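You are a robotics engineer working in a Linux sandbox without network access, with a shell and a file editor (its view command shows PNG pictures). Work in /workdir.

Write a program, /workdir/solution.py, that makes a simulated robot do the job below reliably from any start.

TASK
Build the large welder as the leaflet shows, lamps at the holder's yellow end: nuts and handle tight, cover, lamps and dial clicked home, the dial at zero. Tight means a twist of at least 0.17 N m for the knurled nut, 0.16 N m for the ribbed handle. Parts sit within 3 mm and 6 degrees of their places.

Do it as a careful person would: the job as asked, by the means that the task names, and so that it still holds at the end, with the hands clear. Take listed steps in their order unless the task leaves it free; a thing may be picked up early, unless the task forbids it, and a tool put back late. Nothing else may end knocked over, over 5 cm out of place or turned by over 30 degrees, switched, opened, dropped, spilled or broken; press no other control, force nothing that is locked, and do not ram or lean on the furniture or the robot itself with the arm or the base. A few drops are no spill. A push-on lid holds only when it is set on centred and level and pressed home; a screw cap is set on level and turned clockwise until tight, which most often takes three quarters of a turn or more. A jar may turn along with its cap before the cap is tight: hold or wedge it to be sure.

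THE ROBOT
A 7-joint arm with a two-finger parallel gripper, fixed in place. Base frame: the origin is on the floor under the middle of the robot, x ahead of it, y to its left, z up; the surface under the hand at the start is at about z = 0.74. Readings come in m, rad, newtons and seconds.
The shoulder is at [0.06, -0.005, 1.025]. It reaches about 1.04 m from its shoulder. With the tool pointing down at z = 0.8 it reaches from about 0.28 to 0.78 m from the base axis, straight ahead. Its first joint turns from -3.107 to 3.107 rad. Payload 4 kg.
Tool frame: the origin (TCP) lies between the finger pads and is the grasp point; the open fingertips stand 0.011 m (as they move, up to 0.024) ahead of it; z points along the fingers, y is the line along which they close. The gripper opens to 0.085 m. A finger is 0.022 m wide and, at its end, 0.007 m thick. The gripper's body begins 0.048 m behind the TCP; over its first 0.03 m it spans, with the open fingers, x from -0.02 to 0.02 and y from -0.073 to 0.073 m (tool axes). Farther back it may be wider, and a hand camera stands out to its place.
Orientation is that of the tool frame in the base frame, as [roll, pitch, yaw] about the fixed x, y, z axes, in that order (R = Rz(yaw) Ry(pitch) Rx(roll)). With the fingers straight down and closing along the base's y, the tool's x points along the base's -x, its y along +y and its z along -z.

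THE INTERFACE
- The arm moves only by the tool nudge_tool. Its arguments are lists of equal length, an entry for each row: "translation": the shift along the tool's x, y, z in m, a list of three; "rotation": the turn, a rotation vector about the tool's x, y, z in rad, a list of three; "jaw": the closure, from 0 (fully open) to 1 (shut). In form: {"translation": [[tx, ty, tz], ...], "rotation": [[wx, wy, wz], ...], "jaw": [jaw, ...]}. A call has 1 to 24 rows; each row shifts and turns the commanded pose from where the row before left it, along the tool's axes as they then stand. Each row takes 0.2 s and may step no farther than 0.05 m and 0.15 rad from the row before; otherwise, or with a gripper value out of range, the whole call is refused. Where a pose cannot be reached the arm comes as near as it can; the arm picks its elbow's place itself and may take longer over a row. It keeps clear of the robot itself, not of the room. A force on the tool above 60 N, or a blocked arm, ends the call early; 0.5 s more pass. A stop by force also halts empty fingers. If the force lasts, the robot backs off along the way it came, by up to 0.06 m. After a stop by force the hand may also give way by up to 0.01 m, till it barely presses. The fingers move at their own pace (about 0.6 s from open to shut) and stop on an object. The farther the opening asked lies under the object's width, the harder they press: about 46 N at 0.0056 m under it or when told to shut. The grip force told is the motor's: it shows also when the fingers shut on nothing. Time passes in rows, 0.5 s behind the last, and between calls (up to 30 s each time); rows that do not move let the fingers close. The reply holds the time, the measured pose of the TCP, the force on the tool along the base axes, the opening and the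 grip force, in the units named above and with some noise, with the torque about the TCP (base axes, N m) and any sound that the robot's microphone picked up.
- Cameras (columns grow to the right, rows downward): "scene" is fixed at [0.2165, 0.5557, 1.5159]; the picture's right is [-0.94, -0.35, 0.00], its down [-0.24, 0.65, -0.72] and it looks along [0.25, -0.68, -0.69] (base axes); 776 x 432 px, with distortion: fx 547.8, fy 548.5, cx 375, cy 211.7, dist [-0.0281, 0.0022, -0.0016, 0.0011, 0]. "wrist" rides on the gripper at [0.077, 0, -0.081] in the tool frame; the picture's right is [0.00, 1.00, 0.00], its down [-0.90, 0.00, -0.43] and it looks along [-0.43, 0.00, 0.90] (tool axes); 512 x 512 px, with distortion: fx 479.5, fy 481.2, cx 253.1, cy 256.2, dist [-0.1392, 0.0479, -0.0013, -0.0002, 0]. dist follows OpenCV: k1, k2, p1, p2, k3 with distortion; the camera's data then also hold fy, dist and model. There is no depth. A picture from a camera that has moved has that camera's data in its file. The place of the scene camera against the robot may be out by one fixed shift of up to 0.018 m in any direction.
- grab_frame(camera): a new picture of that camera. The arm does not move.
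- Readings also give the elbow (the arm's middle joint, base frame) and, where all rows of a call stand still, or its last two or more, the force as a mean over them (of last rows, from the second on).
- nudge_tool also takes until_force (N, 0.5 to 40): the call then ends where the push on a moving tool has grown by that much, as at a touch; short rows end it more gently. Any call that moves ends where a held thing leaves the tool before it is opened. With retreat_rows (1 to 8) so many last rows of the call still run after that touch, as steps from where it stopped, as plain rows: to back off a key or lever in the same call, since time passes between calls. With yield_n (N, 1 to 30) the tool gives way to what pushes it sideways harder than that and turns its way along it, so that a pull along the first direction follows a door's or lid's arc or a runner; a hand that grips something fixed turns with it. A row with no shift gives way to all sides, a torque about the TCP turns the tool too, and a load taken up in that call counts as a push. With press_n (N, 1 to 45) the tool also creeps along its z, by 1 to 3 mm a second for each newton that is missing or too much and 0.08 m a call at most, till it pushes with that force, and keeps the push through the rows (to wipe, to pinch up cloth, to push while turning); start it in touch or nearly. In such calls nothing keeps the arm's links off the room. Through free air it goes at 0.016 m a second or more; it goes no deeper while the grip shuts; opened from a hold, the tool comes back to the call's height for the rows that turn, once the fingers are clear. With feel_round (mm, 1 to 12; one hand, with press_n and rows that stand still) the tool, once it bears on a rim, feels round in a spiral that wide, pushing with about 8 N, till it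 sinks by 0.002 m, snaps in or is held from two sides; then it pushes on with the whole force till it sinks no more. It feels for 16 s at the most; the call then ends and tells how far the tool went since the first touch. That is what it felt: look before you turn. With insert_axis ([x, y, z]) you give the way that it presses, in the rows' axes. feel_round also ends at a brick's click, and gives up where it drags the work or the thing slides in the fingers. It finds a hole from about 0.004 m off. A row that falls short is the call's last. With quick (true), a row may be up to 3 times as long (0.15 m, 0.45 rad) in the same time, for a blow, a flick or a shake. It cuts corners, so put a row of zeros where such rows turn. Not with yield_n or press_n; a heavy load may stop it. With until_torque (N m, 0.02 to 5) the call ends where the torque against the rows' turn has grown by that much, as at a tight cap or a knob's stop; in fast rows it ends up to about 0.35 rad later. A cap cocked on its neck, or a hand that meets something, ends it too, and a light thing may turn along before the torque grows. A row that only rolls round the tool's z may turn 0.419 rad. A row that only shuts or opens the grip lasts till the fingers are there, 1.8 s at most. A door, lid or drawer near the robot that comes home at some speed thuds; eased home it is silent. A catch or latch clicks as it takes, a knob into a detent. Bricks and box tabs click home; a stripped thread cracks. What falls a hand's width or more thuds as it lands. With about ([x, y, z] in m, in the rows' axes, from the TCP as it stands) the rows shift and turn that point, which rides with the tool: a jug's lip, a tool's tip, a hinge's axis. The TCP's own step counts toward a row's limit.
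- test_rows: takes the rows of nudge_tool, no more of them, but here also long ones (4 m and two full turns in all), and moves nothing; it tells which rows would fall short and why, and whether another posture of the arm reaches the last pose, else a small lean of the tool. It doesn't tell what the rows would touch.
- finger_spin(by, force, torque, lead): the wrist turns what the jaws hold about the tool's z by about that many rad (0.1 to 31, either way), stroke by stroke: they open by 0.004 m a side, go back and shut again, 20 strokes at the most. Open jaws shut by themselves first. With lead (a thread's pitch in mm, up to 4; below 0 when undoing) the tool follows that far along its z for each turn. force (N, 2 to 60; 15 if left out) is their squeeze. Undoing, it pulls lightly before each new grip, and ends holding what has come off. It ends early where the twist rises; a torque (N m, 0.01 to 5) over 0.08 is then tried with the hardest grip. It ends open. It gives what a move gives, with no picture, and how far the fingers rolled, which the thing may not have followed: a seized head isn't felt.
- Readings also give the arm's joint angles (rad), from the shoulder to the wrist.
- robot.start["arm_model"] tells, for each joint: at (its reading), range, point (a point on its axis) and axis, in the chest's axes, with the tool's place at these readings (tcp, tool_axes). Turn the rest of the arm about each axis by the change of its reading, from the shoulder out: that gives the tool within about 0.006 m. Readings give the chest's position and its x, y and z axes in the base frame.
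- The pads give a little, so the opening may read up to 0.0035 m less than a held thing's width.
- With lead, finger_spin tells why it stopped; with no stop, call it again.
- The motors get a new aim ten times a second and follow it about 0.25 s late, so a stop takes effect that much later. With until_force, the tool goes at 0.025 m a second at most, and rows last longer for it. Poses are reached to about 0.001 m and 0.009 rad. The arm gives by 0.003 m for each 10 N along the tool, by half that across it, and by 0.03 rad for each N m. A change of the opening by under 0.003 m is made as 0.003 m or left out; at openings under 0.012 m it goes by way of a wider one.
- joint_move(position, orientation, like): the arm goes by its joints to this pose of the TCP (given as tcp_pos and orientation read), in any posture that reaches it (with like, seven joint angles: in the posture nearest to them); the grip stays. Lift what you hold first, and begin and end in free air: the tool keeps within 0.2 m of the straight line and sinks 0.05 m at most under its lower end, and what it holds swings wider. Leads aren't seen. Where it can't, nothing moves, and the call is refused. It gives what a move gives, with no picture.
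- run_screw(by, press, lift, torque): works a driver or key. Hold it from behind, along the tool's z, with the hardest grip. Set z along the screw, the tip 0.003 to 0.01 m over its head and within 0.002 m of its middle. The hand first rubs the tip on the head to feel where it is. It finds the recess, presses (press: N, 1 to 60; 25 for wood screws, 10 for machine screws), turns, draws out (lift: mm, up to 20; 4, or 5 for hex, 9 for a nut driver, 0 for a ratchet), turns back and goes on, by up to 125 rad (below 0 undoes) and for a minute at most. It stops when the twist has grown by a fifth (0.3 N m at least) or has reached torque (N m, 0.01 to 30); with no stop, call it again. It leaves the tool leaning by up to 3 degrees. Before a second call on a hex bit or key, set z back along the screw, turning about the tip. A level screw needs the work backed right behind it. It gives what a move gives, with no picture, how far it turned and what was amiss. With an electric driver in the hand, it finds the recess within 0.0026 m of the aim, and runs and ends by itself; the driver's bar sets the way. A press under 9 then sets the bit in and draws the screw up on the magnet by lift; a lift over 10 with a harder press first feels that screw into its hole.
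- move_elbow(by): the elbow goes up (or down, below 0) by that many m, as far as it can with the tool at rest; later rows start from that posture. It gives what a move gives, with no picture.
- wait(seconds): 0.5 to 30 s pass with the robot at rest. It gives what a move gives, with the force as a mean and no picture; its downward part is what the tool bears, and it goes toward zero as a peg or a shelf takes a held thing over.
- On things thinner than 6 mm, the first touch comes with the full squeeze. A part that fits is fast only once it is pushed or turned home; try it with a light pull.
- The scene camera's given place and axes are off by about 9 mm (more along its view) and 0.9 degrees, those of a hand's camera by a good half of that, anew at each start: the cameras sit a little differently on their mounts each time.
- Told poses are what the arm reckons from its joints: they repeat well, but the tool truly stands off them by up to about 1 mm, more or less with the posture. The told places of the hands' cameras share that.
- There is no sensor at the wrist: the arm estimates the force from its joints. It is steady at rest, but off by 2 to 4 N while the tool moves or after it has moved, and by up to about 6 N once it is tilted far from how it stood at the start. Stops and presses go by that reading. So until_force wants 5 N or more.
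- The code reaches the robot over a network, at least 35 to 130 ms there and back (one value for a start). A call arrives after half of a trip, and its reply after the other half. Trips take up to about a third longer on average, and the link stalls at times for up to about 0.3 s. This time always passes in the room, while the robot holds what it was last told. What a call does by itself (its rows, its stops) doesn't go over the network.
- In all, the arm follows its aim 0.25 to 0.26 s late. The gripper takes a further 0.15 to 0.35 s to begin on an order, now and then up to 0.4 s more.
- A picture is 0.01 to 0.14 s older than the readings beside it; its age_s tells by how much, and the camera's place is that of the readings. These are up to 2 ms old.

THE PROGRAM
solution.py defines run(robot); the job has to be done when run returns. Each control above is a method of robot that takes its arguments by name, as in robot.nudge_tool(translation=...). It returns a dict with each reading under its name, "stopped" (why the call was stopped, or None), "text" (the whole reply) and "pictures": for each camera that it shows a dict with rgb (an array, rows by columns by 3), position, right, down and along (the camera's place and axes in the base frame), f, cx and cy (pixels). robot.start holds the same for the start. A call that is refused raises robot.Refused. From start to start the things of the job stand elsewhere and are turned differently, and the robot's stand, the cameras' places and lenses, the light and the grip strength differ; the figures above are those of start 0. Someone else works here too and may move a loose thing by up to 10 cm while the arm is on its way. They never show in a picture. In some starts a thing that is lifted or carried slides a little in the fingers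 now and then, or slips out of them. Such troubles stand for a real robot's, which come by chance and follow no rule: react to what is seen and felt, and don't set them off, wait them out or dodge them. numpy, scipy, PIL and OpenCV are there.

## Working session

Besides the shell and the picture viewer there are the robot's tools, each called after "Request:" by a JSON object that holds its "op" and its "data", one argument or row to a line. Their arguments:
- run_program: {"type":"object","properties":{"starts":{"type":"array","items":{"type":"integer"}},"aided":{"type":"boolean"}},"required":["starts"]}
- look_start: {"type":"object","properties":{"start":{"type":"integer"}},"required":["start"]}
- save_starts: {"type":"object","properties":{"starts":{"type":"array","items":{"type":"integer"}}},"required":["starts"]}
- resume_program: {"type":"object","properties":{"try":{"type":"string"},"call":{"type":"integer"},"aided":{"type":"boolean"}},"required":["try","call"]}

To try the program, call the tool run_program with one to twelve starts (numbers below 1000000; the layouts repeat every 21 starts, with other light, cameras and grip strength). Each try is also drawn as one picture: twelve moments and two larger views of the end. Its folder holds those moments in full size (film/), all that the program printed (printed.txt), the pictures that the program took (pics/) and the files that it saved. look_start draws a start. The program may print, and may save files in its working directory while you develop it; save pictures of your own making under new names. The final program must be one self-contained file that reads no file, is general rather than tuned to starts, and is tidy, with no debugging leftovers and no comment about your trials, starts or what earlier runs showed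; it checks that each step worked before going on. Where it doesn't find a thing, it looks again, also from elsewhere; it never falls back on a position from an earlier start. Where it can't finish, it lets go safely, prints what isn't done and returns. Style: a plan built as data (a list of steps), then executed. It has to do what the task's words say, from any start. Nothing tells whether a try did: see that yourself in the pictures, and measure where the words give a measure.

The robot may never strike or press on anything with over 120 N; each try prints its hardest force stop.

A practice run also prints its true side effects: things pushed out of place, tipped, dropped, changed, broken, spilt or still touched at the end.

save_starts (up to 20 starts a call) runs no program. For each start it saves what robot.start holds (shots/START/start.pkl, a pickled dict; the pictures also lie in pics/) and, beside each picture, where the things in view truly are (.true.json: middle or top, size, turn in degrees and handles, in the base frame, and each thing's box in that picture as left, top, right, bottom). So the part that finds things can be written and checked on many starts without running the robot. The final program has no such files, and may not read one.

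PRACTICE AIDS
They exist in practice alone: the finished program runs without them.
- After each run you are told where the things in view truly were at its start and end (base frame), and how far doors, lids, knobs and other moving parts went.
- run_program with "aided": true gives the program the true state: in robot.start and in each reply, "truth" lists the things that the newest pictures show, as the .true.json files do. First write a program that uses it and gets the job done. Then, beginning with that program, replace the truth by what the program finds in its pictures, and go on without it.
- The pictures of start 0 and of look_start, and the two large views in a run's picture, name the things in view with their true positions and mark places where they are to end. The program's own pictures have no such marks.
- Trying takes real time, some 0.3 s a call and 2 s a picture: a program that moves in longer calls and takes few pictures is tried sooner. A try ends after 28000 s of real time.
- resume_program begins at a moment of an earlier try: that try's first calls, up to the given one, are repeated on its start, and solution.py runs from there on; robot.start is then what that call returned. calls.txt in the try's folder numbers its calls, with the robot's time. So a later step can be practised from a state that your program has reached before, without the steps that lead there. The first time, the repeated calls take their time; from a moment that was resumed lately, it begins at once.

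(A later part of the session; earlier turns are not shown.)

Request:
{"op": "run_program", "data": {
  "starts": [24,27,54,42,43,45,46,47,48,49,51,55],
  "aided": true
}}

```text
start 24: the program ran to its end; ended at 1808 s after 797 calls; force stops 0; side effects: none; picture: runs/022_start24/film.png
truly, at the start (base frame, m): large heating plate middle [0.585, 0.025, 0.805], turned -90.0 degrees; cartridge heater middle [0.465, -0.164, 0.772], turned 46.0 degrees; cartridge heater middle [0.449, 0.268, 0.772], turned 16.0 degrees; temperature probe middle [0.355, -0.045, 0.764], turned -162.0 degrees; ceramic spacer middle [0.745, 0.006, 0.752], turned -49.0 degrees; short spacer middle [0.574, 0.18, 0.747], turned -78.0 degrees; ceramic spacer middle [0.52, -0.049, 0.752], turned 161.0 degrees; short spacer middle [0.365, -0.184, 0.747], turned -130.0 degrees; heat shield middle [0.465, 0.054, 0.747], turned 158.0 degrees; mounting flange middle [0.465, -0.374, 0.747], turned -158.0 degrees; long-spindle thermostat middle [0.615, -0.472, 0.759], turned 35.0 degrees; finned cooler middle [0.46, -0.238, 0.748], turned -170.0 degrees; knurled nut middle [0.442, -0.457, 0.746], turned -81.0 degrees; knurled nut middle [0.66, -0.542, 0.746], turned -84.0 degrees; large welder cover middle [0.692, -0.351, 0.76], turned -71.0 degrees; red panel lamp middle [0.753, -0.039, 0.748], turned -42.0 degrees
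truly, at the end (base frame, m): large heating plate middle [0.55, -0.191, 0.813], turned -89.0 degrees; ceramic spacer middle [0.551, -0.246, 0.83], turned -49.0 degrees; heat shield middle [0.55, -0.19, 0.836], turned 91.0 degrees; mounting flange middle [0.55, -0.191, 0.865], turned -89.0 degrees; large welder cover middle [0.55, -0.191, 0.886], turned -89.0 degrees; red panel lamp middle [0.562, -0.131, 0.896], turned 8.0 degrees; white panel lamp middle [0.534, -0.132, 0.896], turned 59.0 degrees; heat dial middle [0.549, -0.164, 0.902], turned -88.0 degrees; ribbed handle middle [0.55, -0.215, 0.941], turned 19.0 degrees

start 27: the program ran to its end; ended at 1933 s after 856 calls; force stops 0; side effects: none; picture: runs/022_start27/film.png
truly, at the start (base frame, m): large heating plate middle [0.534, 0.123, 0.805], turned -114.0 degrees; cartridge heater middle [0.649, 0.243, 0.772], turned -178.0 degrees; cartridge heater middle [0.62, -0.189, 0.772], turned 103.0 degrees; temperature probe middle [0.48, -0.145, 0.764], turned 33.0 degrees; ceramic spacer middle [0.584, 0.268, 0.752], turned 38.0 degrees; short spacer middle [0.623, -0.123, 0.747], turned 18.0 degrees; ceramic spacer middle [0.557, 0.005, 0.752], turned -1.0 degrees; short spacer middle [0.612, 0.031, 0.747], turned -136.0 degrees; heat shield middle [0.366, 0.139, 0.747], turned 123.0 degrees; mounting flange middle [0.402, -0.582, 0.747], turned -128.0 degrees; long-spindle thermostat middle [0.683, -0.172, 0.759], turned 118.0 degrees; finned cooler middle [0.481, -0.265, 0.748], turned -132.0 degrees; knurled nut middle [0.443, -0.383, 0.746], turned 54.0 degrees; knurled nut middle [0.376, -0.357, 0.746], turned 168.0 degrees; large welder cover middle [0.61,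 -0.389, 0.76], turned -51.0 degrees; red panel lamp middle [0.733, 0.062, 0.748], turned 148.0 degrees
truly, at the end (base frame, m): large heating plate middle [0.55, -0.14, 0.813], turned 90.0 degrees; ceramic spacer middle [0.55, -0.084, 0.83], turned -37.0 degrees; heat shield middle [0.55, -0.139, 0.836], turned 90.0 degrees; mounting flange middle [0.55, -0.14, 0.865], turned -89.0 degrees; large welder cover middle [0.55, -0.14, 0.886], turned -89.0 degrees; red panel lamp middle [0.563, -0.081, 0.896], turned 51.0 degrees; white panel lamp middle [0.535, -0.082, 0.896], turned -38.0 degrees; heat dial middle [0.549, -0.113, 0.902], turned -89.0 degrees; ribbed handle middle [0.55, -0.164, 0.941], turned -74.0 degrees

start 54: the program ran to its end; ended at 1561 s after 669 calls; force stops 0; side effects: none; picture: runs/022_start54/film.png
truly, at the start (base frame, m): large heating plate middle [0.611, -0.035, 0.805], turned -76.0 degrees; cartridge heater middle [0.733, 0.113, 0.772], turned 78.0 degrees; cartridge heater middle [0.583, 0.086, 0.772], turned -150.0 degrees; temperature probe middle [0.686, -0.207, 0.764], turned -7.0 degrees; ceramic spacer middle [0.534, -0.024, 0.752], turned -31.0 degrees; short spacer middle [0.768, 0.007, 0.747], turned -147.0 degrees; ceramic spacer middle [0.779, -0.086, 0.752], turned 176.0 degrees; short spacer middle [0.532, -0.147, 0.747], turned -180.0 degrees; heat shield middle [0.473, 0.13, 0.747], turned -126.0 degrees; mounting flange middle [0.423, -0.176, 0.747], turned -44.0 degrees; long-spindle thermostat middle [0.718, -0.276, 0.759], turned 101.0 degrees; finned cooler middle [0.396, -0.499, 0.748], turned 59.0 degrees; knurled nut middle [0.493, -0.614, 0.746], turned 175.0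 degrees; knurled nut middle [0.449, -0.574, 0.746], turned -62.0 degrees; large welder cover middle [0.611, -0.455, 0.76], turned -52.0 degrees; red panel lamp middle [0.689, -0.061, 0.748], turned 166.0 degrees
truly, at the end (base frame, m): large heating plate middle [0.6, -0.241, 0.813], turned -89.0 degrees; ceramic spacer middle [0.6, -0.184, 0.83], turned -76.0 degrees; heat shield middle [0.6, -0.24, 0.836], turned 91.0 degrees; mounting flange middle [0.6, -0.241, 0.865], turned -89.0 degrees; large welder cover middle [0.6, -0.241, 0.886], turned -89.0 degrees; red panel lamp middle [0.612, -0.182, 0.896], turned 67.0 degrees; white panel lamp middle [0.584, -0.183, 0.896], turned -94.0 degrees; heat dial middle [0.599, -0.214, 0.902], turned -85.0 degrees; ribbed handle middle [0.601, -0.265, 0.941], turned -83.0 degrees

start 42: the program ran to its end; ended at 1777 s after 786 calls; force stops 0; side effects: none; picture: runs/022_start42/film.png
truly, at the start (base frame, m): large heating plate middle [0.661, 0.096, 0.805], turned -91.0 degrees; cartridge heater middle [0.793, 0.116, 0.772], turned 81.0 degrees; cartridge heater middle [0.514, 0.049, 0.772], turned -26.0 degrees; temperature probe middle [0.663, 0.188, 0.764], turned 51.0 degrees; ceramic spacer middle [0.476, 0.096, 0.752], turned 14.0 degrees; short spacer middle [0.522, 0.139, 0.747], turned 10.0 degrees; ceramic spacer middle [0.635, 0.261, 0.752], turned 41.0 degrees; short spacer middle [0.504, -0.002, 0.747], turned -7.0 degrees; heat shield middle [0.58, 0.118, 0.747], turned -97.0 degrees; mounting flange middle [0.44, -0.151, 0.747], turned 150.0 degrees; long-spindle thermostat middle [0.528, -0.046, 0.759], turned 88.0 degrees; finned cooler middle [0.681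, -0.11, 0.748], turned -125.0 degrees; knurled nut middle [0.379, -0.398, 0.746], turned 5.0 degrees; knurled nut middle [0.605, -0.497, 0.746], turned -157.0 degrees; large welder cover middle [0.635, -0.304, 0.76], turned -60.0 degrees; red panel lamp middle [0.762, 0.023, 0.748], turned -90.0 degrees
truly, at the end (base frame, m): large heating plate middle [0.6, -0.089, 0.813], turned -90.0 degrees; ceramic spacer middle [0.601, -0.146, 0.83], turned -53.0 degrees; heat shield middle [0.6, -0.089, 0.836], turned -89.0 degrees; mounting flange middle [0.6, -0.09, 0.865], turned -89.0 degrees; large welder cover middle [0.6, -0.09, 0.886], turned -89.0 degrees; red panel lamp middle [0.613, -0.03, 0.896], turned 39.0 degrees; white panel lamp middle [0.585, -0.031, 0.896], turned -80.0 degrees; heat dial middle [0.6, -0.063, 0.902], turned -88.0 degrees; ribbed handle middle [0.601, -0.114, 0.941], turned 75.0 degrees

start 43: the program ran to its end; ended at 1741 s after 736 calls; force stops 0; side effects: none; picture: runs/022_start43/film.png
truly, at the start (base frame, m): large heating plate middle [0.51, 0.014, 0.805], turned -66.0 degrees; cartridge heater middle [0.461, -0.174, 0.772], turned -113.0 degrees; cartridge heater middle [0.643, -0.261, 0.772], turned 126.0 degrees; temperature probe middle [0.52, -0.247, 0.77], turned -161.0 degrees; ceramic spacer middle [0.622, 0.088, 0.752], turned 98.0 degrees; short spacer middle [0.787, 0.138, 0.747], turned 163.0 degrees; ceramic spacer middle [0.612, 0.041, 0.752], turned 12.0 degrees; short spacer middle [0.64, -0.198, 0.747], turned -46.0 degrees; heat shield middle [0.4, -0.269, 0.747], turned 165.0 degrees; mounting flange middle [0.471, -0.454, 0.747], turned -75.0 degrees; long-spindle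 thermostat middle [0.712, -0.23, 0.759], turned -27.0 degrees; finned cooler middle [0.65, -0.569, 0.748], turned -10.0 degrees; knurled nut middle [0.478, -0.589, 0.746], turned 72.0 degrees; knurled nut middle [0.486, -0.668, 0.746], turned 59.0 degrees; large welder cover middle [0.623, -0.419, 0.76], turned -106.0 degrees; red panel lamp middle [0.643, -0.192, 0.762], turned -177.0 degrees
truly, at the end (base frame, m): large heating plate middle [0.55, -0.24, 0.813], turned -89.0 degrees; ceramic spacer middle [0.55, -0.184, 0.83], turned -49.0 degrees; heat shield middle [0.55, -0.241, 0.836], turned 90.0 degrees; mounting flange middle [0.549, -0.241, 0.865], turned -89.0 degrees; large welder cover middle [0.549, -0.241, 0.886], turned -89.0 degrees; red panel lamp middle [0.563, -0.182, 0.896], turned 17.0 degrees; white panel lamp middle [0.535, -0.182, 0.896], turned -105.0 degrees; heat dial middle [0.549, -0.214, 0.902], turned -90.0 degrees; ribbed handle middle [0.549, -0.265, 0.941], turned -86.0 degrees

start 45: the program ran to its end; ended at 2148 s after 1099 calls; force stops 1, the hardest at 60 N; side effects: none; picture: runs/022_start45/film.png
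truly, at the start (base frame, m): large heating plate middle [0.585, 0.025, 0.805], turned -90.0 degrees; cartridge heater middle [0.465, -0.164, 0.772], turned 46.0 degrees; cartridge heater middle [0.449, 0.268, 0.772], turned 16.0 degrees; temperature probe middle [0.355, -0.045, 0.764], turned -162.0 degrees; ceramic spacer middle [0.745, 0.006, 0.752], turned -49.0 degrees; short spacer middle [0.574, 0.18, 0.747], turned -78.0 degrees; ceramic spacer middle [0.52, -0.049, 0.752], turned 161.0 degrees; short spacer middle [0.365, -0.184, 0.747], turned -130.0 degrees; heat shield middle [0.465, 0.054, 0.747], turned 158.0 degrees; mounting flange middle [0.465, -0.374, 0.747], turned -158.0 degrees; long-spindle thermostat middle [0.615, -0.472, 0.759], turned 35.0 degrees; finned cooler middle [0.46, -0.238, 0.748], turned -170.0 degrees; knurled nut middle [0.442, -0.457, 0.746], turned -81.0 degrees; knurled nut middle [0.66, -0.542, 0.746], turned -84.0 degrees; large welder cover middle [0.692, -0.351, 0.76], turned -71.0 degrees; red panel lamp middle [0.753, -0.039, 0.748], turned -42.0 degrees
truly, at the end (base frame, m): heat shield middle [0.55, -0.19, 0.836], turned 90.0 degrees; mounting flange middle [0.55, -0.19, 0.865], turned -89.0 degrees; finned cooler middle [0.55, -0.207, 0.873], turned -89.0 degrees; knurled nut middle [0.55, -0.246, 0.872], turned -77.0 degrees; large welder cover middle [0.464, 0.08, 0.76], turned -79.0 degrees; red panel lamp middle [0.467, 0.141, 0.77], turned 60.0 degrees; white panel lamp middle [0.44, 0.136, 0.77], turned 93.0 degrees; heat dial middle [0.459, 0.107, 0.776], turned -80.0 degrees; ribbed handle middle [0.469, 0.057, 0.818], turned 165.0 degrees; thirty-two millimetre spigot die middle [0.497, 0.315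, 0.757], turned -90.0 degrees; twenty-five millimetre socket die middle [0.5, 0.395, 0.755], turned -90.0 degrees
Stopped: no handle is to be seen. Not done: handle.

start 46: the program ran to its end; ended at 1771 s after 758 calls; force stops 0; side effects: none; picture: runs/022_start46/film.png
truly, at the start (base frame, m): large heating plate middle [0.563, 0.02, 0.805], turned -85.0 degrees; cartridge heater middle [0.726, 0.125, 0.772], turned -83.0 degrees; cartridge heater middle [0.58, -0.18, 0.778], turned 136.0 degrees; temperature probe middle [0.457, 0.057, 0.764], turned 99.0 degrees; ceramic spacer middle [0.574, -0.104, 0.752], turned 40.0 degrees; short spacer middle [0.658, -0.216, 0.747], turned -16.0 degrees; ceramic spacer middle [0.396, -0.062, 0.752], turned 81.0 degrees; short spacer middle [0.495, -0.024, 0.747], turned 61.0 degrees; heat shield middle [0.385, -0.208, 0.747], turned -25.0 degrees; mounting flange middle [0.378, -0.38, 0.747], turned -64.0 degrees; long-spindle thermostat middle [0.672, -0.321, 0.759], turned -118.0 degrees; finned cooler middle [0.498, -0.511, 0.748], turned -165.0 degrees; knurled nut middle [0.584, -0.581, 0.746], turned -152.0 degrees; knurled nut middle [0.519, -0.453, 0.746], turned 10.0 degrees; large welder cover middle [0.635, -0.438, 0.76], turned -88.0 degrees; red panel lamp middle [0.705, -0.165, 0.748], turned 116.0 degrees
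truly, at the end (base frame, m): large heating plate middle [0.55, -0.24, 0.813], turned -89.0 degrees; ceramic spacer middle [0.551, -0.296, 0.83], turned -35.0 degrees; heat shield middle [0.55, -0.24, 0.836], turned -90.0 degrees; mounting flange middle [0.55, -0.239, 0.865], turned -89.0 degrees; large welder cover middle [0.55, -0.239, 0.886], turned -89.0 degrees; red panel lamp middle [0.563, -0.18, 0.896], turned 52.0 degrees; white panel lamp middle [0.535, -0.18, 0.896], turned -64.0 degrees; heat dial middle [0.549, -0.212, 0.902], turned -88.0 degrees; ribbed handle middle [0.55, -0.263, 0.941], turned -71.0 degrees

start 47: the program ran to its end; ended at 1960 s after 850 calls; force stops 0; side effects: none; picture: runs/022_start47/film.png
truly, at the start (base frame, m): large heating plate middle [0.511, 0.002, 0.805], turned -96.0 degrees; cartridge heater middle [0.629, -0.28, 0.772], turned 68.0 degrees; cartridge heater middle [0.71, -0.06, 0.772], turned 60.0 degrees; temperature probe middle [0.519, -0.253, 0.77], turned 84.0 degrees; ceramic spacer middle [0.756, 0.188, 0.752], turned 15.0 degrees; short spacer middle [0.797, 0.03, 0.747], turned 140.0 degrees; ceramic spacer middle [0.656, 0.17, 0.752], turned -38.0 degrees; short spacer middle [0.681, -0.221, 0.747], turned -55.0 degrees; heat shield middle [0.407, 0.09, 0.747], turned -50.0 degrees; mounting flange middle [0.614, -0.674, 0.747], turned -15.0 degrees; long-spindle thermostat middle [0.523, -0.361, 0.759], turned -173.0 degrees; finned cooler middle [0.437, -0.119, 0.748], turned -126.0 degrees; knurled nut middle [0.362, -0.378, 0.746], turned -132.0 degrees; knurled nut middle [0.501, -0.509, 0.746], turned 147.0 degrees; large welder cover middle [0.657, -0.396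, 0.76], turned 178.0 degrees; red panel lamp middle [0.711, -0.007, 0.748], turned 49.0 degrees
truly, at the end (base frame, m): large heating plate middle [0.55, -0.19, 0.813], turned -89.0 degrees; heat shield middle [0.55, -0.189, 0.836], turned -90.0 degrees; mounting flange middle [0.55, -0.189, 0.865], turned -89.0 degrees; large welder cover middle [0.55, -0.189, 0.886], turned -89.0 degrees; red panel lamp middle [0.563, -0.13, 0.896], turned 30.0 degrees; white panel lamp middle [0.535, -0.13, 0.896], turned -58.0 degrees; heat dial middle [0.55, -0.162, 0.902], turned -88.0 degrees; ribbed handle middle [0.551, -0.213, 0.941], turned 112.0 degrees

start 48: the program ran to its end; ended at 1660 s after 728 calls; force stops 1, the hardest at 60 N; side effects: none; picture: runs/022_start48/film.png
truly, at the start (base frame, m): large heating plate middle [0.534, 0.123, 0.805], turned -114.0 degrees; cartridge heater middle [0.649, 0.243, 0.772], turned -178.0 degrees; cartridge heater middle [0.62, -0.189, 0.772], turned 103.0 degrees; temperature probe middle [0.48, -0.145, 0.764], turned 33.0 degrees; ceramic spacer middle [0.584, 0.268, 0.752], turned 38.0 degrees; short spacer middle [0.623, -0.123, 0.747], turned 18.0 degrees; ceramic spacer middle [0.557, 0.005, 0.752], turned -1.0 degrees; short spacer middle [0.612, 0.031, 0.747], turned -136.0 degrees; heat shield middle [0.366, 0.139, 0.747], turned 123.0 degrees; mounting flange middle [0.402, -0.582, 0.747], turned -128.0 degrees; long-spindle thermostat middle [0.683, -0.172, 0.759], turned 118.0 degrees; finned cooler middle [0.481, -0.265, 0.748], turned -132.0 degrees; knurled nut middle [0.443, -0.383, 0.746], turned 54.0 degrees; knurled nut middle [0.376, -0.357, 0.746], turned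 168.0 degrees; large welder cover middle [0.61, -0.389, 0.76], turned -51.0 degrees; red panel lamp middle [0.733, 0.062, 0.748], turned 148.0 degrees
truly, at the end (base frame, m): large heating plate middle [0.55, -0.141, 0.813], turned 91.0 degrees; heat shield middle [0.55, -0.14, 0.836], turned 91.0 degrees; mounting flange middle [0.55, -0.142, 0.865], turned -90.0 degrees; large welder cover middle [0.55, -0.142, 0.886], turned -90.0 degrees; red panel lamp middle [0.564, -0.083, 0.896], turned 24.0 degrees; white panel lamp middle [0.536, -0.083, 0.896], turned -81.0 degrees; heat dial middle [0.55, -0.115, 0.902], turned -90.0 degrees; ribbed handle middle [0.551, -0.166, 0.941], turned -71.0 degrees

start 49: the program ran to its end; ended at 1762 s after 772 calls; force stops 0; side effects: ws spigot32 was pushed out of place; picture: runs/022_start49/film.png
truly, at the start (base frame, m): large heating plate middle [0.536, -0.008, 0.805], turned -79.0 degrees; cartridge heater middle [0.483, 0.028, 0.772], turned -5.0 degrees; cartridge heater middle [0.485, -0.088, 0.772], turned 160.0 degrees; temperature probe middle [0.447, 0.075, 0.764], turned 10.0 degrees; ceramic spacer middle [0.625, -0.221, 0.752], turned 146.0 degrees; short spacer middle [0.593, 0.068, 0.747], turned -91.0 degrees; ceramic spacer middle [0.743, 0.021, 0.752], turned -11.0 degrees; short spacer middle [0.74, -0.185, 0.747], turned 69.0 degrees; heat shield middle [0.421, 0.185, 0.747], turned 8.0 degrees; mounting flange middle [0.368, -0.433, 0.747], turned 95.0 degrees; long-spindle thermostat middle [0.724, -0.414, 0.759], turned 42.0 degrees; finned cooler middle [0.489, -0.631, 0.748], turned -153.0 degrees; knurled nut middle [0.369, -0.625, 0.746], turned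 -22.0 degrees; knurled nut middle [0.557, -0.607, 0.746], turned 111.0 degrees; large welder cover middle [0.561, -0.46, 0.76], turned -120.0 degrees; red panel lamp middle [0.635, -0.114, 0.748], turned -22.0 degrees
truly, at the end (base frame, m): large heating plate middle [0.55, -0.24, 0.813], turned -89.0 degrees; ceramic spacer middle [0.55, -0.184, 0.83], turned -70.0 degrees; heat shield middle [0.551, -0.24, 0.836], turned -89.0 degrees; mounting flange middle [0.55, -0.241, 0.865], turned -88.0 degrees; large welder cover middle [0.55, -0.241, 0.886], turned -88.0 degrees; red panel lamp middle [0.562, -0.181, 0.896], turned 10.0 degrees; white panel lamp middle [0.534, -0.182, 0.896], turned 82.0 degrees; heat dial middle [0.549, -0.214, 0.902], turned -88.0 degrees; ribbed handle middle [0.551, -0.265, 0.941], turned -175.0 degrees

start 51: the program ran to its end; ended at 1925 s after 823 calls; force stops 0; side effects: none; picture: runs/022_start51/film.png
truly, at the start (base frame, m): large heating plate middle [0.623, 0.115, 0.805], turned -104.0 degrees; cartridge heater middle [0.527, 0.118, 0.772], turned -44.0 degrees; cartridge heater middle [0.782, 0.119, 0.772], turned 21.0 degrees; temperature probe middle [0.523, 0.164, 0.764], turned 47.0 degrees; ceramic spacer middle [0.765, 0.018, 0.752], turned -63.0 degrees; short spacer middle [0.658, -0.003, 0.747], turned -18.0 degrees; ceramic spacer middle [0.479, 0.052, 0.752], turned -106.0 degrees; short spacer middle [0.775, -0.024, 0.747], turned -78.0 degrees; heat shield middle [0.475, -0.159, 0.747], turned -137.0 degrees; mounting flange middle [0.741, -0.245, 0.747], turned -96.0 degrees; long-spindle thermostat middle [0.671, -0.12, 0.759], turned 106.0 degrees; finned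 cooler middle [0.657, -0.202, 0.748], turned -95.0 degrees; knurled nut middle [0.524, -0.54, 0.746], turned -137.0 degrees; knurled nut middle [0.68, -0.375, 0.746], turned -10.0 degrees; large welder cover middle [0.612, -0.365, 0.76], turned -84.0 degrees; red panel lamp middle [0.686, 0.036, 0.748], turned 89.0 degrees
truly, at the end (base frame, m): large heating plate middle [0.6, -0.14, 0.813], turned 91.0 degrees; ceramic spacer middle [0.6, -0.084, 0.83], turned -166.0 degrees; heat shield middle [0.6, -0.14, 0.836], turned 91.0 degrees; mounting flange middle [0.599, -0.141, 0.865], turned -89.0 degrees; large welder cover middle [0.599, -0.141, 0.886], turned -89.0 degrees; red panel lamp middle [0.612, -0.082, 0.896], turned 71.0 degrees; white panel lamp middle [0.584, -0.082, 0.896], turned -82.0 degrees; heat dial middle [0.599, -0.114, 0.902], turned -87.0 degrees; ribbed handle middle [0.6, -0.165, 0.941], turned -115.0 degrees

start 55: the program ran to its end; ended at 1531 s after 649 calls; force stops 0; side effects: none; picture: runs/022_start55/film.png
truly, at the start (base frame, m): large heating plate middle [0.578, 0.137, 0.805], turned -80.0 degrees; cartridge heater middle [0.498, 0.258, 0.772], turned -141.0 degrees; cartridge heater middle [0.702, -0.107, 0.772], turned 159.0 degrees; temperature probe middle [0.485, 0.2, 0.764], turned 172.0 degrees; ceramic spacer middle [0.461, 0.037, 0.752], turned 70.0 degrees; short spacer middle [0.522, 0.202, 0.747], turned 174.0 degrees; ceramic spacer middle [0.646, 0.159, 0.752], turned -80.0 degrees; short spacer middle [0.645, -0.1, 0.747], turned 141.0 degrees; heat shield middle [0.408, -0.074, 0.747], turned -70.0 degrees; mounting flange middle [0.491, -0.547, 0.747], turned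 164.0 degrees; long-spindle thermostat middle [0.645, -0.487, 0.759], turned -58.0 degrees; finned cooler middle [0.402, -0.236, 0.748], turned 132.0 degrees; knurled nut middle [0.407, -0.383, 0.746], turned -2.0 degrees; knurled nut middle [0.514, -0.349, 0.746], turned 147.0 degrees; large welder cover middle [0.62, -0.223, 0.76], turned -93.0 degrees; red panel lamp middle [0.633, 0.071, 0.748], turned -72.0 degrees
truly, at the end (base frame, m): large heating plate middle [0.55, -0.09, 0.813], turned -90.0 degrees; ceramic spacer middle [0.55, -0.034, 0.83], turned 11.0 degrees; heat shield middle [0.55, -0.09, 0.836], turned -89.0 degrees; mounting flange middle [0.549, -0.091, 0.865], turned -89.0 degrees; large welder cover middle [0.549, -0.091, 0.886], turned -89.0 degrees; red panel lamp middle [0.562, -0.031, 0.896], turned 66.0 degrees; white panel lamp middle [0.534, -0.032, 0.896], turned -80.0 degrees; heat dial middle [0.549, -0.064, 0.902], turned -88.0 degrees; ribbed handle middle [0.55, -0.115, 0.941], turned -99.0 degrees
```

```bash
cd /workdir/dev; cp harness_clean.py harness.py; cp -r ../src ../src_022; python3 s.py 022; grep -h STRESS ../runs/022_*/log.txt | cut -c1-110
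```

```text
24: stage stage <heatshiel> slid? <firnut> sought stage stage stop !381 the hand was stopped on its way; sought sought stage <secnut> stage stop !452 the hand was stopped on its way; sought stage stop !474 led nut slipped out of the fingers; stage <thermo> felt <cooler> felt <whitelamp> sought stage sought <redlamp> stage sought <handle> stage END@end t1808 cpu216
27: stage <secceramspace> slid? <firnut> sought stage stage !371 the first nut isn't fast; stage sought stage stop !403 the hand was stopped on its way; sought stage stage <thermo> felt <cover> sought stage stage stop !591 the hand was stopped on its way; sought stage sought stage <whitelamp> stage <redlamp> stage sought <handle> stage END@end t1933 cpu240
42: stage stage <firnut> sought stage sought stage !393 the first nut isn't fast; stage stage <secnut> stage <thermo> felt <whitelamp> stage <redlamp> stage <handle> stage stage END@end t1777 cpu222
43: <plate> slid? <heatshiel> slid? <secshortspace> stage <flange> stop !307  flange slipped out of the fingers; sought <firnut> sought stage stage !403 the first nut isn't fast; stage stop !417 the hand was stopped on its way; sought <thermo> felt <cooler> felt <redlamp> stage <handle> stage END@end t1741 cpu225
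45: sought stage stage <firnut> sought stage sought stage !395 the first nut isn't fast; stage stage <secnut> stage <thermo> felt <whitelamp> sought stage sought <redlamp> stage sought <handle> stage !773 the handle isn't in its place; sought felt felt felt !832 the handle doesn't go in; stop sought !853 the handle isn't to be found; sought sought !899 the handle isn't to be found; !936 no handle is to be seen; sought !984 the handle isn't to be found; !1021 no handle is to be seen; !1058 no handle is to be seen; !1098 no handle is to be seen; END@handle t2148 cpu296
46: <firnut> sought stage stage sought !364 the first nut isn't fast; stage sought stage <secnut> stop stop stop stop stop stop stop <thermo> felt <dial> !592 the dial isn't in its place; <whitelamp> stage <redlamp> stage sought <handle> stage END@end t1771 cpu212
47: <firshortspace> !225 the short spacer has moved; sought <firnut> sought stage sought stage !361 the first nut isn't fast; stage stage stage stop !411 the hand was stopped on its way; sought stage !466 the first nut isn't fast; stage sought stage <thermo> felt <cooler> slid? <whitelamp> stage <redlamp> stage sought stage <handle> stage END@end t1960 cpu286
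48: stage <firnut> sought stage stage !374 the first nut isn't fast; stage sought stage <thermo> felt <dial> stop <whitelamp> stage sought <redlamp> stage sought <handle> stage END@end t1660 cpu192
49: <firnut> sought stage stage !366 the first nut isn't fast; stage sought stage <secnut> stage <thermo> felt <cooler> felt <whitelamp> stage <redlamp> stage <handle> stage sought stage END@end t1762 cpu195
51: stage stage sought <firnut> sought stage stage stop !398 the hand was stopped on its way; sought stage <thermo> felt <dial> sought stage stage <whitelamp> stage sought <redlamp> stage stage <handle> stage stage slid? sought END@end t1925 cpu290
54: sought <probe> slid? <firheate> slid? <firnut> stage <thermo> felt <dial> slid? <whitelamp> stage <redlamp> stage sought <handle> stage stage END@end t1561 cpu150
55: sought <flange> !285 the mounting flange has moved; sought <thermo> felt felt <cooler> felt <whitelamp> stage <redlamp> stage <handle> stage END@end t1531 cpu158
  81  156   STRESS 1
  85  162   STRESS rake red lamp (752.3 -38.1 747.5) yaw 138.0 lean 90.0 s 0.66 False
  85  162   STRESS thinks red lamp (752.3 -38.1 747.5) yaw 138.0 lean 90.0 s 0.66
  89  168   STRESS finds red lamp (752.4 -38.1 747.5) yaw 138.6 lean 90.0 s 0.73
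  63  117   STRESS 0
  81  159   STRESS 1
  85  166   STRESS rake red lamp (762.5 23.5 747.5) yaw 91.5 lean 90.0 s 0.45 False
  85  166   STRESS thinks red lamp (762.5 23.5 747.5) yaw 91.5 lean 90.0 s 0.45
  89  173   STRESS finds red lamp (762.3 23.5 747.5) yaw 90.1 lean 90.0 s 0.46
  47   57   STRESS 1
  51   93   STRESS rake red lamp (643.2 -192.4 761.3) yaw -60.6 lean 90.0 s 0.71 False
  51   93   STRESS thinks red lamp (643.2 -192.4 761.3) yaw -60.6 lean 90.0 s 0.71
  55  102   STRESS finds red lamp (643.1 -192.4 761.3) yaw -60.6 lean 90.0 s 0.72
  88  177   STRESS 0
  46   56   STRESS 1
  50   92   STRESS rake red lamp (705.2 -164.9 747.5) yaw -63.0 lean 90.0 s 0.64 False
  50   92   STRESS thinks red lamp (705.2 -164.9 747.5) yaw -63.0 lean 90.0 s 0.64
  54   99   STRESS finds red lamp (705.1 -164.8 747.5) yaw -62.8 lean 90.0 s 0.64
  47   58   STRESS 0
  64  117   STRESS 0
  47   52   STRESS 1
  51   88   STRESS rake red lamp (634.1 -114.7 747.5) yaw 158.9 lean 90.0 s 0.52 False
  51   88   STRESS thinks red lamp (634.1 -114.7 747.5) yaw 158.9 lean 90.0 s 0.52
  55   94   STRESS finds red lamp (634.8 -114.8 747.5) yaw 158.4 lean 90.0 s 0.56
  81  168   STRESS 1
  89  187   STRESS rake red lamp (686.0 35.6 747.5) yaw -90.2 lean 90.0 s 0.53 True
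  89  187   STRESS thinks red lamp (682.7 -27.4 747.5) yaw -90.2 lean 90.0 s 0.53
 101  205   STRESS finds red lamp (684.8 -23.3 747.5) yaw -95.1 lean 90.0 s 0.49
  46   53   STRESS 2
  54  102   STRESS rake handle (684.2 -575.9 756.2) yaw 9.4 lean 90.0 s 0.81 True
  54  102   STRESS thinks handle (624.8 -596.8 756.2) yaw 9.4 lean 90.0 s 0.81
  58  106   STRESS finds handle (647.2 -605.9 756.2) yaw 12.8 lean 90.0 s 0.83
  46   54   STRESS 2
  54  102   STRESS rake handle (658.7 -388.8 756.2) yaw 35.6 lean 90.0 s 0.86 True
  54  102   STRESS thinks handle (596.4 -378.9 756.2) yaw 35.6 lean 90.0 s 0.86
  58  106   STRESS finds handle (619.5 -369.6 756.2) yaw 50.3 lean 90.0 s 0.76
```

```bash
cd /workdir/dev; python3 s.py 022 45 handle 1 | head -90; cat ../runs/022_start45/calls.txt | sed -n 755,775p | cut -c1-220
```

```text
 727 == handle cpu 223 [-0.27, 0.74, 0.13, 0.96, -0.04, 1.6, 0.38]
 731 seen handle (686.0 -598.8 756.7) yaw 164.2 lean 90.0 s 0.80 [-0.4 0.0 0.5 | -0 0 1] [79.1 57.1]
 731 STAGE handle (370.8 -370.7 786.5) yaw 0.0 lean 0.0 s 0.00 
 733 last 0.98 e0.68 [-0.1 -0.6 0.0 | 0 -0 -2] lean 45
 736 gripped 33.8/33.8 41N [0.4 -0.2 0.8 | -2 -3 -1]
 737 hand [0.2 -0.0 0.0 | -0 -0 0] skew [-0. -0. 0.] e 0.65
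 740 hand [0.1 -0.0 -0.0 e 0.66
 742 down -0.3 [0.4 0.0 -0.3 | -0 -0 2] [0.5 1. 7.1]
 748 seen handle (372.3 -371.0 785.8) yaw 0.1 lean 0.0 s 0.87 [1.0 -0.4 -0.7 | 0 0 -0] [86.6 63.3]
 750 last 1.03 e0.78 [0.3 -0.0 0.0 | 0 0 0] lean 0
 753 gripped 33.8/33.8 40N [0.5 0.2 0.3 | 5 -3 0]
 754 hand [-0.1 0.1 0.0 | -0 0 0] skew [ 0.1 0. -0.1] e 0.70
 757 hand [0.2 0.0 -0.6 e 0.68
 757 base [0.4 -0.0 0.0 | 0 0 -1] arm [0.2 -0.3 0.0 | 1 1 -3]
 759 hand [0.2 0.0 -0.4 e 0.68
 759 base [0.4 -0.0 0.0 | 0 0 -0] arm [-0.0 -0.3 0.1 | 1 1 -2]
 762 down 4.7 [0.3 -0.7 4.7 | 5 -3 -1] [-2.9 -0.1 1.6]
 764 EXTRA heard pop
 764 spin 4.119 the grip shut on nothing 0.9579298857827354 [-0.11, -0.23, -0.02]
 765 spin 0.0 the jaws are shut, and hold nothing 0.9579298857827354 [-0.09, -0.22, -0.02]
 766 spin 0.0 the jaws are shut, and hold nothing 0.9579298857827354 [-0.09, -0.22, -0.02]
 767 spin 0.0 the jaws are shut, and hold nothing 0.9579298857827354 [-0.09, -0.23, -0.02]
 773 rebase plate [0.1 0.1 0.0 | 0 -0 -2]
 773 rebase flange [0.2 -0.6 0.0 | -0 -0 -4]
 773 rebase thermostat [0.0 0.0 0.0 | 0 0 0]
 773 rebase cover [0.6 -0.5 0.0 | -0 -0 6]
 773 check [30.1 40.9] [-0.1 0.6 92.5 | -3141 46 0]
 773 TROUBLE the handle isn't in its place
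 780 seen handle (552.7 -214.4 940.0) yaw -89.2 lean 0.0 s 0.25 [0.4 0.3 -93.0 | -0 3142 0] [11.8 10.9]
 780 SOUGHT handle (581.0 -237.7 937.8) yaw 0.0 lean 0.0 s 0.49
 782 last 1.16 e0.55 [0.4 0.3 0.0 | 0 0 0] lean 0
 785 gripped 35.7/33.8 40N [-0.2 0.7 0.1 | -2 -3 -0]
 786 hand [0.4 0.0 0.0 | -0 0 0] skew [ 0.8 0. -1.1] e 0.52
 789 hand [-0.0 0.1 0.3 e 0.52
 789 base [-0.1 1.7 0.0 | 0 -0 10] wide arm [0.2 0.3 -0.3 | -1 -2 -1]
 792 hand [0.0 -0.0 0.3 e 0.54
 792 base [-0.2 0.0 0.0 | 0 -0 1] arm [0.4 -0.2 1.9 | -4 -6 -0]
 797 down 19.2 [3.6 -0.8 19.2 | -17 -20 3] [-2. 0.2 2.7]
 799 FELT [2.7 -0.9 18.5 | -18 -30 41] [ 0. -1.1 9.5] 
 805 hand [0.0 -0.0 0.0 e 0.54
 805 base [0.2 -0.0 0.0 | 0 -0 1] arm [-0.9 0.1 -1.3 | 0 3 2]
 808 hand [-0.1 -0.0 0.1 e 0.55
 808 base [-0.3 1.9 0.0 | 0 -0 2] wide arm [0.7 -0.2 1.5 | -3 -2 1]
 812 down 18.7 [4.2 -0.5 18.7 | -18 -25 6] [-0.6 0.6 2.2]
 814 FELT [3.4 -1.0 18.6 | -14 -30 31] [-0.3 1.3 9.4] 
 820 hand [0.0 0.0 -0.0 e 0.55
 820 base [0.6 1.8 0.0 | 0 -0 16] wide arm [-0.4 0.2 -1.1 | -4 2 -3]
 823 hand [-0.0 0.0 0.1 e 0.54
 823 base [-0.1 0.1 0.0 | 0 -0 1] arm [0.2 -0.3 1.2 | -7 -2 -2]
 827 down 18.9 [4.1 1.3 18.9 | -14 -22 7] [-2.8 -0.5 3.9]
 829 FELT [4.5 1.0 18.0 | -17 -36 68] [-0.6 -0.6 8.7] 
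 832 TROUBLE the handle doesn't go in
 837 hand [0.1 0.1 -0.3 e 0.53
 839 EXTRA stops so far 1, the hardest at 60 N
 839 STOP stopped in row 5: the force on the tool passed its limit at 60 N (the [8.4 11.3 30.8 | -27 -41 11] [-1.8 -1.2 5.3]
 840 EXTRA stops so far 1, the hardest at 60 N
 840 down 29.1 [9.2 12.3 29.1 | -26 -43 15] [-1.4 0.8 2.7]
 841 EXTRA stops so far 1, the hardest at 60 N
 842 EXTRA stops so far 1, the hardest at 60 N
 843 EXTRA stops so far 1, the hardest at 60 N
 844 EXTRA stops so far 1, the hardest at 60 N
 845 EXTRA stops so far 1, the hardest at 60 N
 847 EXTRA stops so far 1, the hardest at 60 N
 848 seen handle (520.2 101.3 814.1) yaw -28.9 lean 2.9 s 0.24 [-0.6 0.1 -1.5 | 0 0 0] [23.9 24.3]
 849 EXTRA stops so far 1, the hardest at 60 N
 850 EXTRA stops so far 1, the hardest at 60 N
 852 EXTRA stops so far 1, the hardest at 60 N
 853 seen handle (519.7 102.8 814.9) yaw -151.1 lean 177.1 s 0.23 [-5.0 1.6 92.1 | 0 3142 -0] [21.6 21.7]
 853 SOUGHT handle (520.8 101.2 815.6) yaw -28.9 lean 2.9 s 0.00
 853 TROUBLE the handle isn't to be found
 854 EXTRA stops so far 1, the hardest at 60 N
 855 EXTRA stops so far 1, the hardest at 60 N
 857 EXTRA stops so far 1, the hardest at 60 N
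 859 EXTRA stops so far 1, the hardest at 60 N
 861 EXTRA stops so far 1, the hardest at 60 N
 863 EXTRA stops so far 1, the hardest at 60 N
 865 EXTRA stops so far 1, the hardest at 60 N
 867 EXTRA stops so far 1, the hardest at 60 N
 869 EXTRA stops so far 1, the hardest at 60 N
 871 EXTRA stops so far 1, the hardest at 60 N
 873 EXTRA stops so far 1, the hardest at 60 N
 875 EXTRA stops so far 1, the hardest at 60 N
 877 EXTRA stops so far 1, the hardest at 60 N
 879 EXTRA stops so far 1, the hardest at 60 N
 881 EXTRA stops so far 1, the hardest at 60 N
 883 EXTRA stops so far 1, the hardest at 60 N
 885 EXTRA stops so far 1, the hardest at 60 N
 887 EXTRA stops so far 1, the hardest at 60 N
 889 EXTRA stops so far 1, the hardest at 60 N
 891 EXTRA stops so far 1, the hardest at 60 N
755 1626.9 s nudge_tool
756 1630.1 s nudge_tool
757 1630.2 s grab_frame
758 1631.8 s nudge_tool
759 1631.9 s grab_frame
760 1633.3 s nudge_tool
761 1635.9 s nudge_tool
762 1637.4 s nudge_tool
763 1637.5 s grab_frame
764 1691.8 s finger_spin
765 1693.8 s finger_spin
766 1695.9 s finger_spin
767 1697.9 s finger_spin
768 1699.5 s nudge_tool
769 1701.4 s nudge_tool
770 1704.4 s nudge_tool
771 1704.5 s grab_frame
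772 1706.6 s nudge_tool
773 1706.7 s grab_frame
774 1708.5 s nudge_tool
775 1709.6 s nudge_toolException ignored on flushing sys.stdout:
BrokenPipeError: [Errno 32] Broken pipe
```

```bash
cd /workdir/dev; grep -h STOP ../runs/022_*/log.txt | cut -c1-190; cat tr.py; cat v.py
```

```text
 381  632   STOP stopped in row 7: the held thing left the tool; the commanded pose is  [-89.8 -157.6 0.1 | -4 1 -426] [-0.2  0.  -1.6]
 452  920   STOP stopped in row 5: the held thing left the tool; the commanded pose is  [179.1 -132.6 6.0 | -8 12 115] [ 0.3 -0.8 -2.3]
 474  956   STOP stopped in row 6: the held thing left the tool; the commanded pose is  [0.8 -0.8 0.6 | 1 -1 -1] [-1.2 -0.4 -1.8]
 403  683   STOP stopped in row 8: the held thing left the tool; the commanded pose is  [-33.6 -29.5 14.6 | 784 824 180] [-0.2  1.6  0.4]
 591 1348   STOP stopped in row 16: the held thing left the tool; the commanded pose is [2.3 16.8 86.4 | 35 173 -13] [-0.4 -2.2 -0.6]
 307  523   STOP stopped in row 6: the held thing left the tool; the commanded pose is  [0.5 -0.4 0.3 | -2 -2 5] [ 0.1  0.8 -0.2]
 417  731   STOP stopped in row 2: the held thing left the tool; the commanded pose is  [0.5 -0.3 0.2 | -1 1 -3] [0.2 1.4 2.3]
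 839 1837   STOP stopped in row 5: the force on the tool passed its limit at 60 N (the  [8.4 11.3 30.8 | -27 -41 11] [-1.8 -1.2  5.3]
 460 1110   STOP  [21.1 -36.1 -12.4 | -403 72 1779] [ 0.2  1.9 -0.9]
 461 1111   STOP  [-1.5 0.1 -141.7 | 0 -0 0] [-0.1  2.1  0. ]
 462 1112   STOP  [-2.0 -0.2 -130.1 | -1 -13 10] [-0.3  1.5  0. ]
 463 1113   STOP  [-1.7 0.1 -119.5 | -0 0 -0] [-0.9  1.9 -1. ]
 464 1114   STOP  [-1.4 0.2 -110.4 | -4 -5 5] [ 0.4  1.4 -0.9]
 465 1115   STOP  [-2.0 0.1 -99.3 | -6 -5 10] [ 0.4  1.8 -0.6]
 466 1116   STOP  [-1.7 0.2 -89.1 | 0 0 -0] [-0.6  1.   0.1]
 411  710   STOP stopped in row 6: the held thing left the tool; the commanded pose is  [-59.2 4.8 45.1 | -1284 680 384] [2.6 0.8 2.3]
 579 1300   STOP stopped in row 1: the force on the tool passed its limit at 60 N (the  [1.9 0.1 -30.7 | -7 -4 -0] [-0.8 -0.5  0.6]
 398  691   STOP stopped in row 7: the held thing left the tool; the commanded pose is  [-89.9 -87.0 0.4 | 2 1 -393] [-0.2 -1.5 -0.3]
# tr.py RUN_START name [from to]: the truth of a thing through a run (changes only)
import pickle,sys
run=sys.argv[1].replace('_','_start'); a,b=(int(sys.argv[3]),int(sys.argv[4])) if len(sys.argv)>3 else (0,9999)
T=pickle.load(open(f'/workdir/runs/{run}/truth.pkl','rb')); last=None; out=[]
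for c,tr in T:
    k=[(*[round(1000*x) for x in t['centre']],t.get('yaw'),t.get('tilt')) for t in tr if sys.argv[2] in t['name']]
    if k and k!=last and a<=c<=b: out.append('%d:%s'%(c,str(k).replace(' ','').replace('.0','')[1:-1])); last=k
print(' '.join(out))
# v.py run:call[:k] ... [-z zoom] [-c cx,cy,half] [-n cols] [-r raw]
from off import *
import argparse
a=argparse.ArgumentParser(); a.add_argument('items',nargs='+'); a.add_argument('-s',type=int,default=400); a.add_argument('-c',default='272,300,230'); a.add_argument('-n',type=int,default=3); a.add_argument('-r',action='store_true'); a.add_argument('-k',default=None)
a=a.parse_args(); cx,cy,h=map(int,a.c.split(',')); ims=[]; R={}
for it in a.items:
    name,calls=it.split(':'); r=R.setdefault(name,Run(name.replace('_','_start')))
    if '-' in calls: cs=r.calls(*map(int,calls.split('-')))
    else: cs=[int(c) for c in calls.split(',')]
    for c in cs:
        v=r.view(c); T=r.things(c,1)
        if a.k:
            t=min([t for t in T if a.k in t.kind.name],key=lambda t:norm(v.project(t.centre)-272)); cx,cy=v.project(t.centre); h=1.4*t.shape.radius*FOCAL/norm(t.centre-v.eye)
        k=a.s/2/h; im=cv2.warpAffine(v.rgb[:,:,::-1],np.array([[k,0,a.s/2-k*cx],[0,k,a.s/2-k*cy]]),(a.s,a.s),flags=cv2.INTER_CUBIC); im=(255*(im/255.)**.7).astype(np.uint8)
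        if not a.r:
            for t in T:
                for p in (v.project(edge_terms(t,v,1,[o for o in beside(t,T) if o is not t])[0])-(cx,cy))*k+a.s/2: cv2.circle(im,(int(p[0]*16),int(p[1]*16)),9,(255,0,255),-1,cv2.LINE_AA,4)
        ims.append(txt(im,f'{name}:{c}'))
sheet(ims,min(a.n,len(ims)))
```

```bash
cd /workdir/dev; export OMP_NUM_THREADS=1; python3 v.py 022_45:759,763,771,773,778,780 -r -c 272,272,272 -s 400; python3 tr.py 022_45 handle 755 850; python3 tr.py 022_45 cover 700 850; grep -h -A3 "== handle" -A40 ../runs/022_*/log.txt | grep -E "down|spin" | grep -v "down -" | cut -c1-130
```

```text
700:(550,-189,886,-89,0) 712:(551,-189,886,-89,0) 718:(552,-189,886,-89,1) 719:(553,-189,886,-89,1) 720:(555,-189,886,-89,2) 721:(550,-189,886,-89,0) 761:(550,-190,886,-89,0) 764:(558,-204,890,-78,14) 785:(559,-204,890,-78,14) 787:(559,-204,920,-78,14) 788:(528,-181,920,-78,14) 790:(529,-181,915,-78,14) 793:(531,-182,914,-78,13) 795:(532,-183,913,-77,13) 796:(533,-183,911,-77,13) 799:(531,-185,911,-75,12) 800:(531,-185,910,-75,12) 801:(531,-184,911,-75,12) 803:(526,-182,918,-77,14) 806:(529,-182,915,-77,14) 809:(529,-181,913,-77,13) 811:(532,-182,911,-77,12) 812:(533,-182,911,-77,12) 814:(532,-183,911,-76,12) 816:(531,-183,911,-76,12) 818:(527,-182,918,-77,14) 821:(529,-181,914,-77,13) 824:(530,-181,913,-76,13) 826:(533,-181,912,-76,12) 827:(533,-182,911,-76,13) 829:(534,-183,910,-77,12) 831:(533,-182,911,-78,12) 833:(533,-182,970,-79,13) 835:(498,127,772,-90,12) 836:(498,126,771,-91,12) 838:(505,128,768,-96,11) 839:(511,128,764,-101,8) 840:(512,129,764,-102,8) 841:(512,127,760,-102,0)
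 787 1703   down 4.5 [0.1 0.0 4.5 | -2 -1 -0] [ 0.4 -2.4 -1.7]
 789 1768   spin 15.882  0.9588547920271311 [0.19, 0.08, -0.1]
 790 1795   spin 2.496 the twist at the wrist rose to the torque asked for 0.9588547920271311 [0.38, 0.04, 0.09]
 846 1828   down 4.2 [0.2 0.1 4.2 | 1 -2 -1] [ 0.2 -1.6 -0.6]
 848 1894   spin 16.057  0.9584918538586481 [0.05, -0.04, -0.01]
 849 1920   spin 2.496 the twist at the wrist rose to the torque asked for 0.959191853858648 [0.23, -0.31, -0.03]
 776 1672   down 3.9 [-0.1 0.5 3.9 | -5 -1 5] [-1.3  1.4  9.4]
 778 1737   spin 15.882  0.9584427571281496 [-0.16, 0.06, 0.01]
 779 1764   spin 2.496 the twist at the wrist rose to the torque asked for 0.9585427571281496 [-0.38, -0.11, 0.02]
 726 1637   down 4.0 [0.4 -0.2 4.0 | 2 1 1] [-0.3  1.1  1.5]
 728 1701   spin 15.708  0.9592686369810167 [-0.06, -0.04, 0.1]
 729 1728   spin 2.496 the twist at the wrist rose to the torque asked for 0.9596686369810167 [-0.12, 0.03, -0.03]
 762 1637   down 4.7 [0.3 -0.7 4.7 | 5 -3 -1] [-2.9 -0.1  1.6]
 764 1692   spin 4.119 the grip shut on nothing 0.9579298857827354 [-0.11, -0.23, -0.02]
 765 1694   spin 0.0 the jaws are shut, and hold nothing 0.9579298857827354 [-0.09, -0.22, -0.02]
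 766 1696   spin 0.0 the jaws are shut, and hold nothing 0.9579298857827354 [-0.09, -0.22, -0.02]
 767 1698   spin 0.0 the jaws are shut, and hold nothing 0.9579298857827354 [-0.09, -0.23, -0.02]
 797 1747   down 19.2 [3.6 -0.8 19.2 | -17 -20 3] [-2.   0.2  2.7]
 728 1634   down 0.2 [-0.2 -0.2 0.2 | -0 0 -0] [-2.9  1.5  4.8]
 748 1665   down 4.5 [1.0 -0.4 4.5 | 0 3 0] [1.  2.  0.3]
 750 1730   spin 15.708  0.9588497337374067 [0.02, 0.35, 0.01]
 751 1757   spin 2.635 the twist at the wrist rose to the torque asked for 0.9587497337374067 [-0.24, 0.19, -0.1]
 840 1854   down 4.1 [0.5 -0.3 4.1 | 0 -3 -1] [2.4 0.4 2.2]
 842 1919   spin 15.882  0.9591092222822957 [-0.29, 0.23, -0.12]
 843 1946   spin 2.496 the twist at the wrist rose to the torque asked for 0.9590092222822957 [-0.14, 0.02, 0.1]
 718 1556   down 4.0 [0.3 -0.1 4.0 | -1 2 -1] [ 0.8  0.1 -0.5]
 742 1625   down 0.1 [-0.2 -0.5 0.1 | -1 0 -1] [-1.9 -2.   4.3]
 762 1656   down 4.0 [0.3 -0.2 4.0 | 1 -1 -0] [-0.6 -2.2  0.1]
 764 1721   spin 15.708  0.9599586859486273 [0.29, -0.3, -0.26]
 765 1749   spin 2.635 the twist at the wrist rose to the torque asked for 0.9598586859486273 [0.21, -0.26, -0.27]
 791 1785   down 4.1 [-0.0 -0.7 4.1 | -4 -3 2] [-0.6 -2.9  1.8]
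 813 1820   down 4.1 [0.2 -0.5 4.1 | 6 0 -2] [-1.1 -1.   2.2]
 815 1886   spin 15.882  0.9582036767549543 [0.1, 0.05, -0.18]
 816 1912   spin 2.374 the twist at the wrist rose to the torque asked for 0.9586036767549544 [0.28, 0.17, -0.06]
 619 1387   down 0.7 [0.0 -0.4 0.7 | -4 -2 -2] [-0.4 -1.4  6.5]
 659 1450   down 4.8 [-0.5 -0.2 4.8 | -2 -5 -3] [ 0.1 -0.1  0.6]
 661 1514   spin 15.708  0.961343917247265 [0.1, 0.21, -0.15]
 662 1550   spin 2.967 the twist at the wrist rose to the torque asked for 0.961343917247265 [-0.07, 0.08, -0.15]
 639 1427   down 4.8 [0.5 -0.2 4.8 | 0 2 0] [0.5 1.1 0.8]
 641 1491   spin 16.057  0.958767376741929 [-0.03, 0.4, 0.08]
 642 1518   spin 2.496 the twist at the wrist rose to the torque asked for 0.958367376741929 [-0.22, 0.14, 0.1]
```

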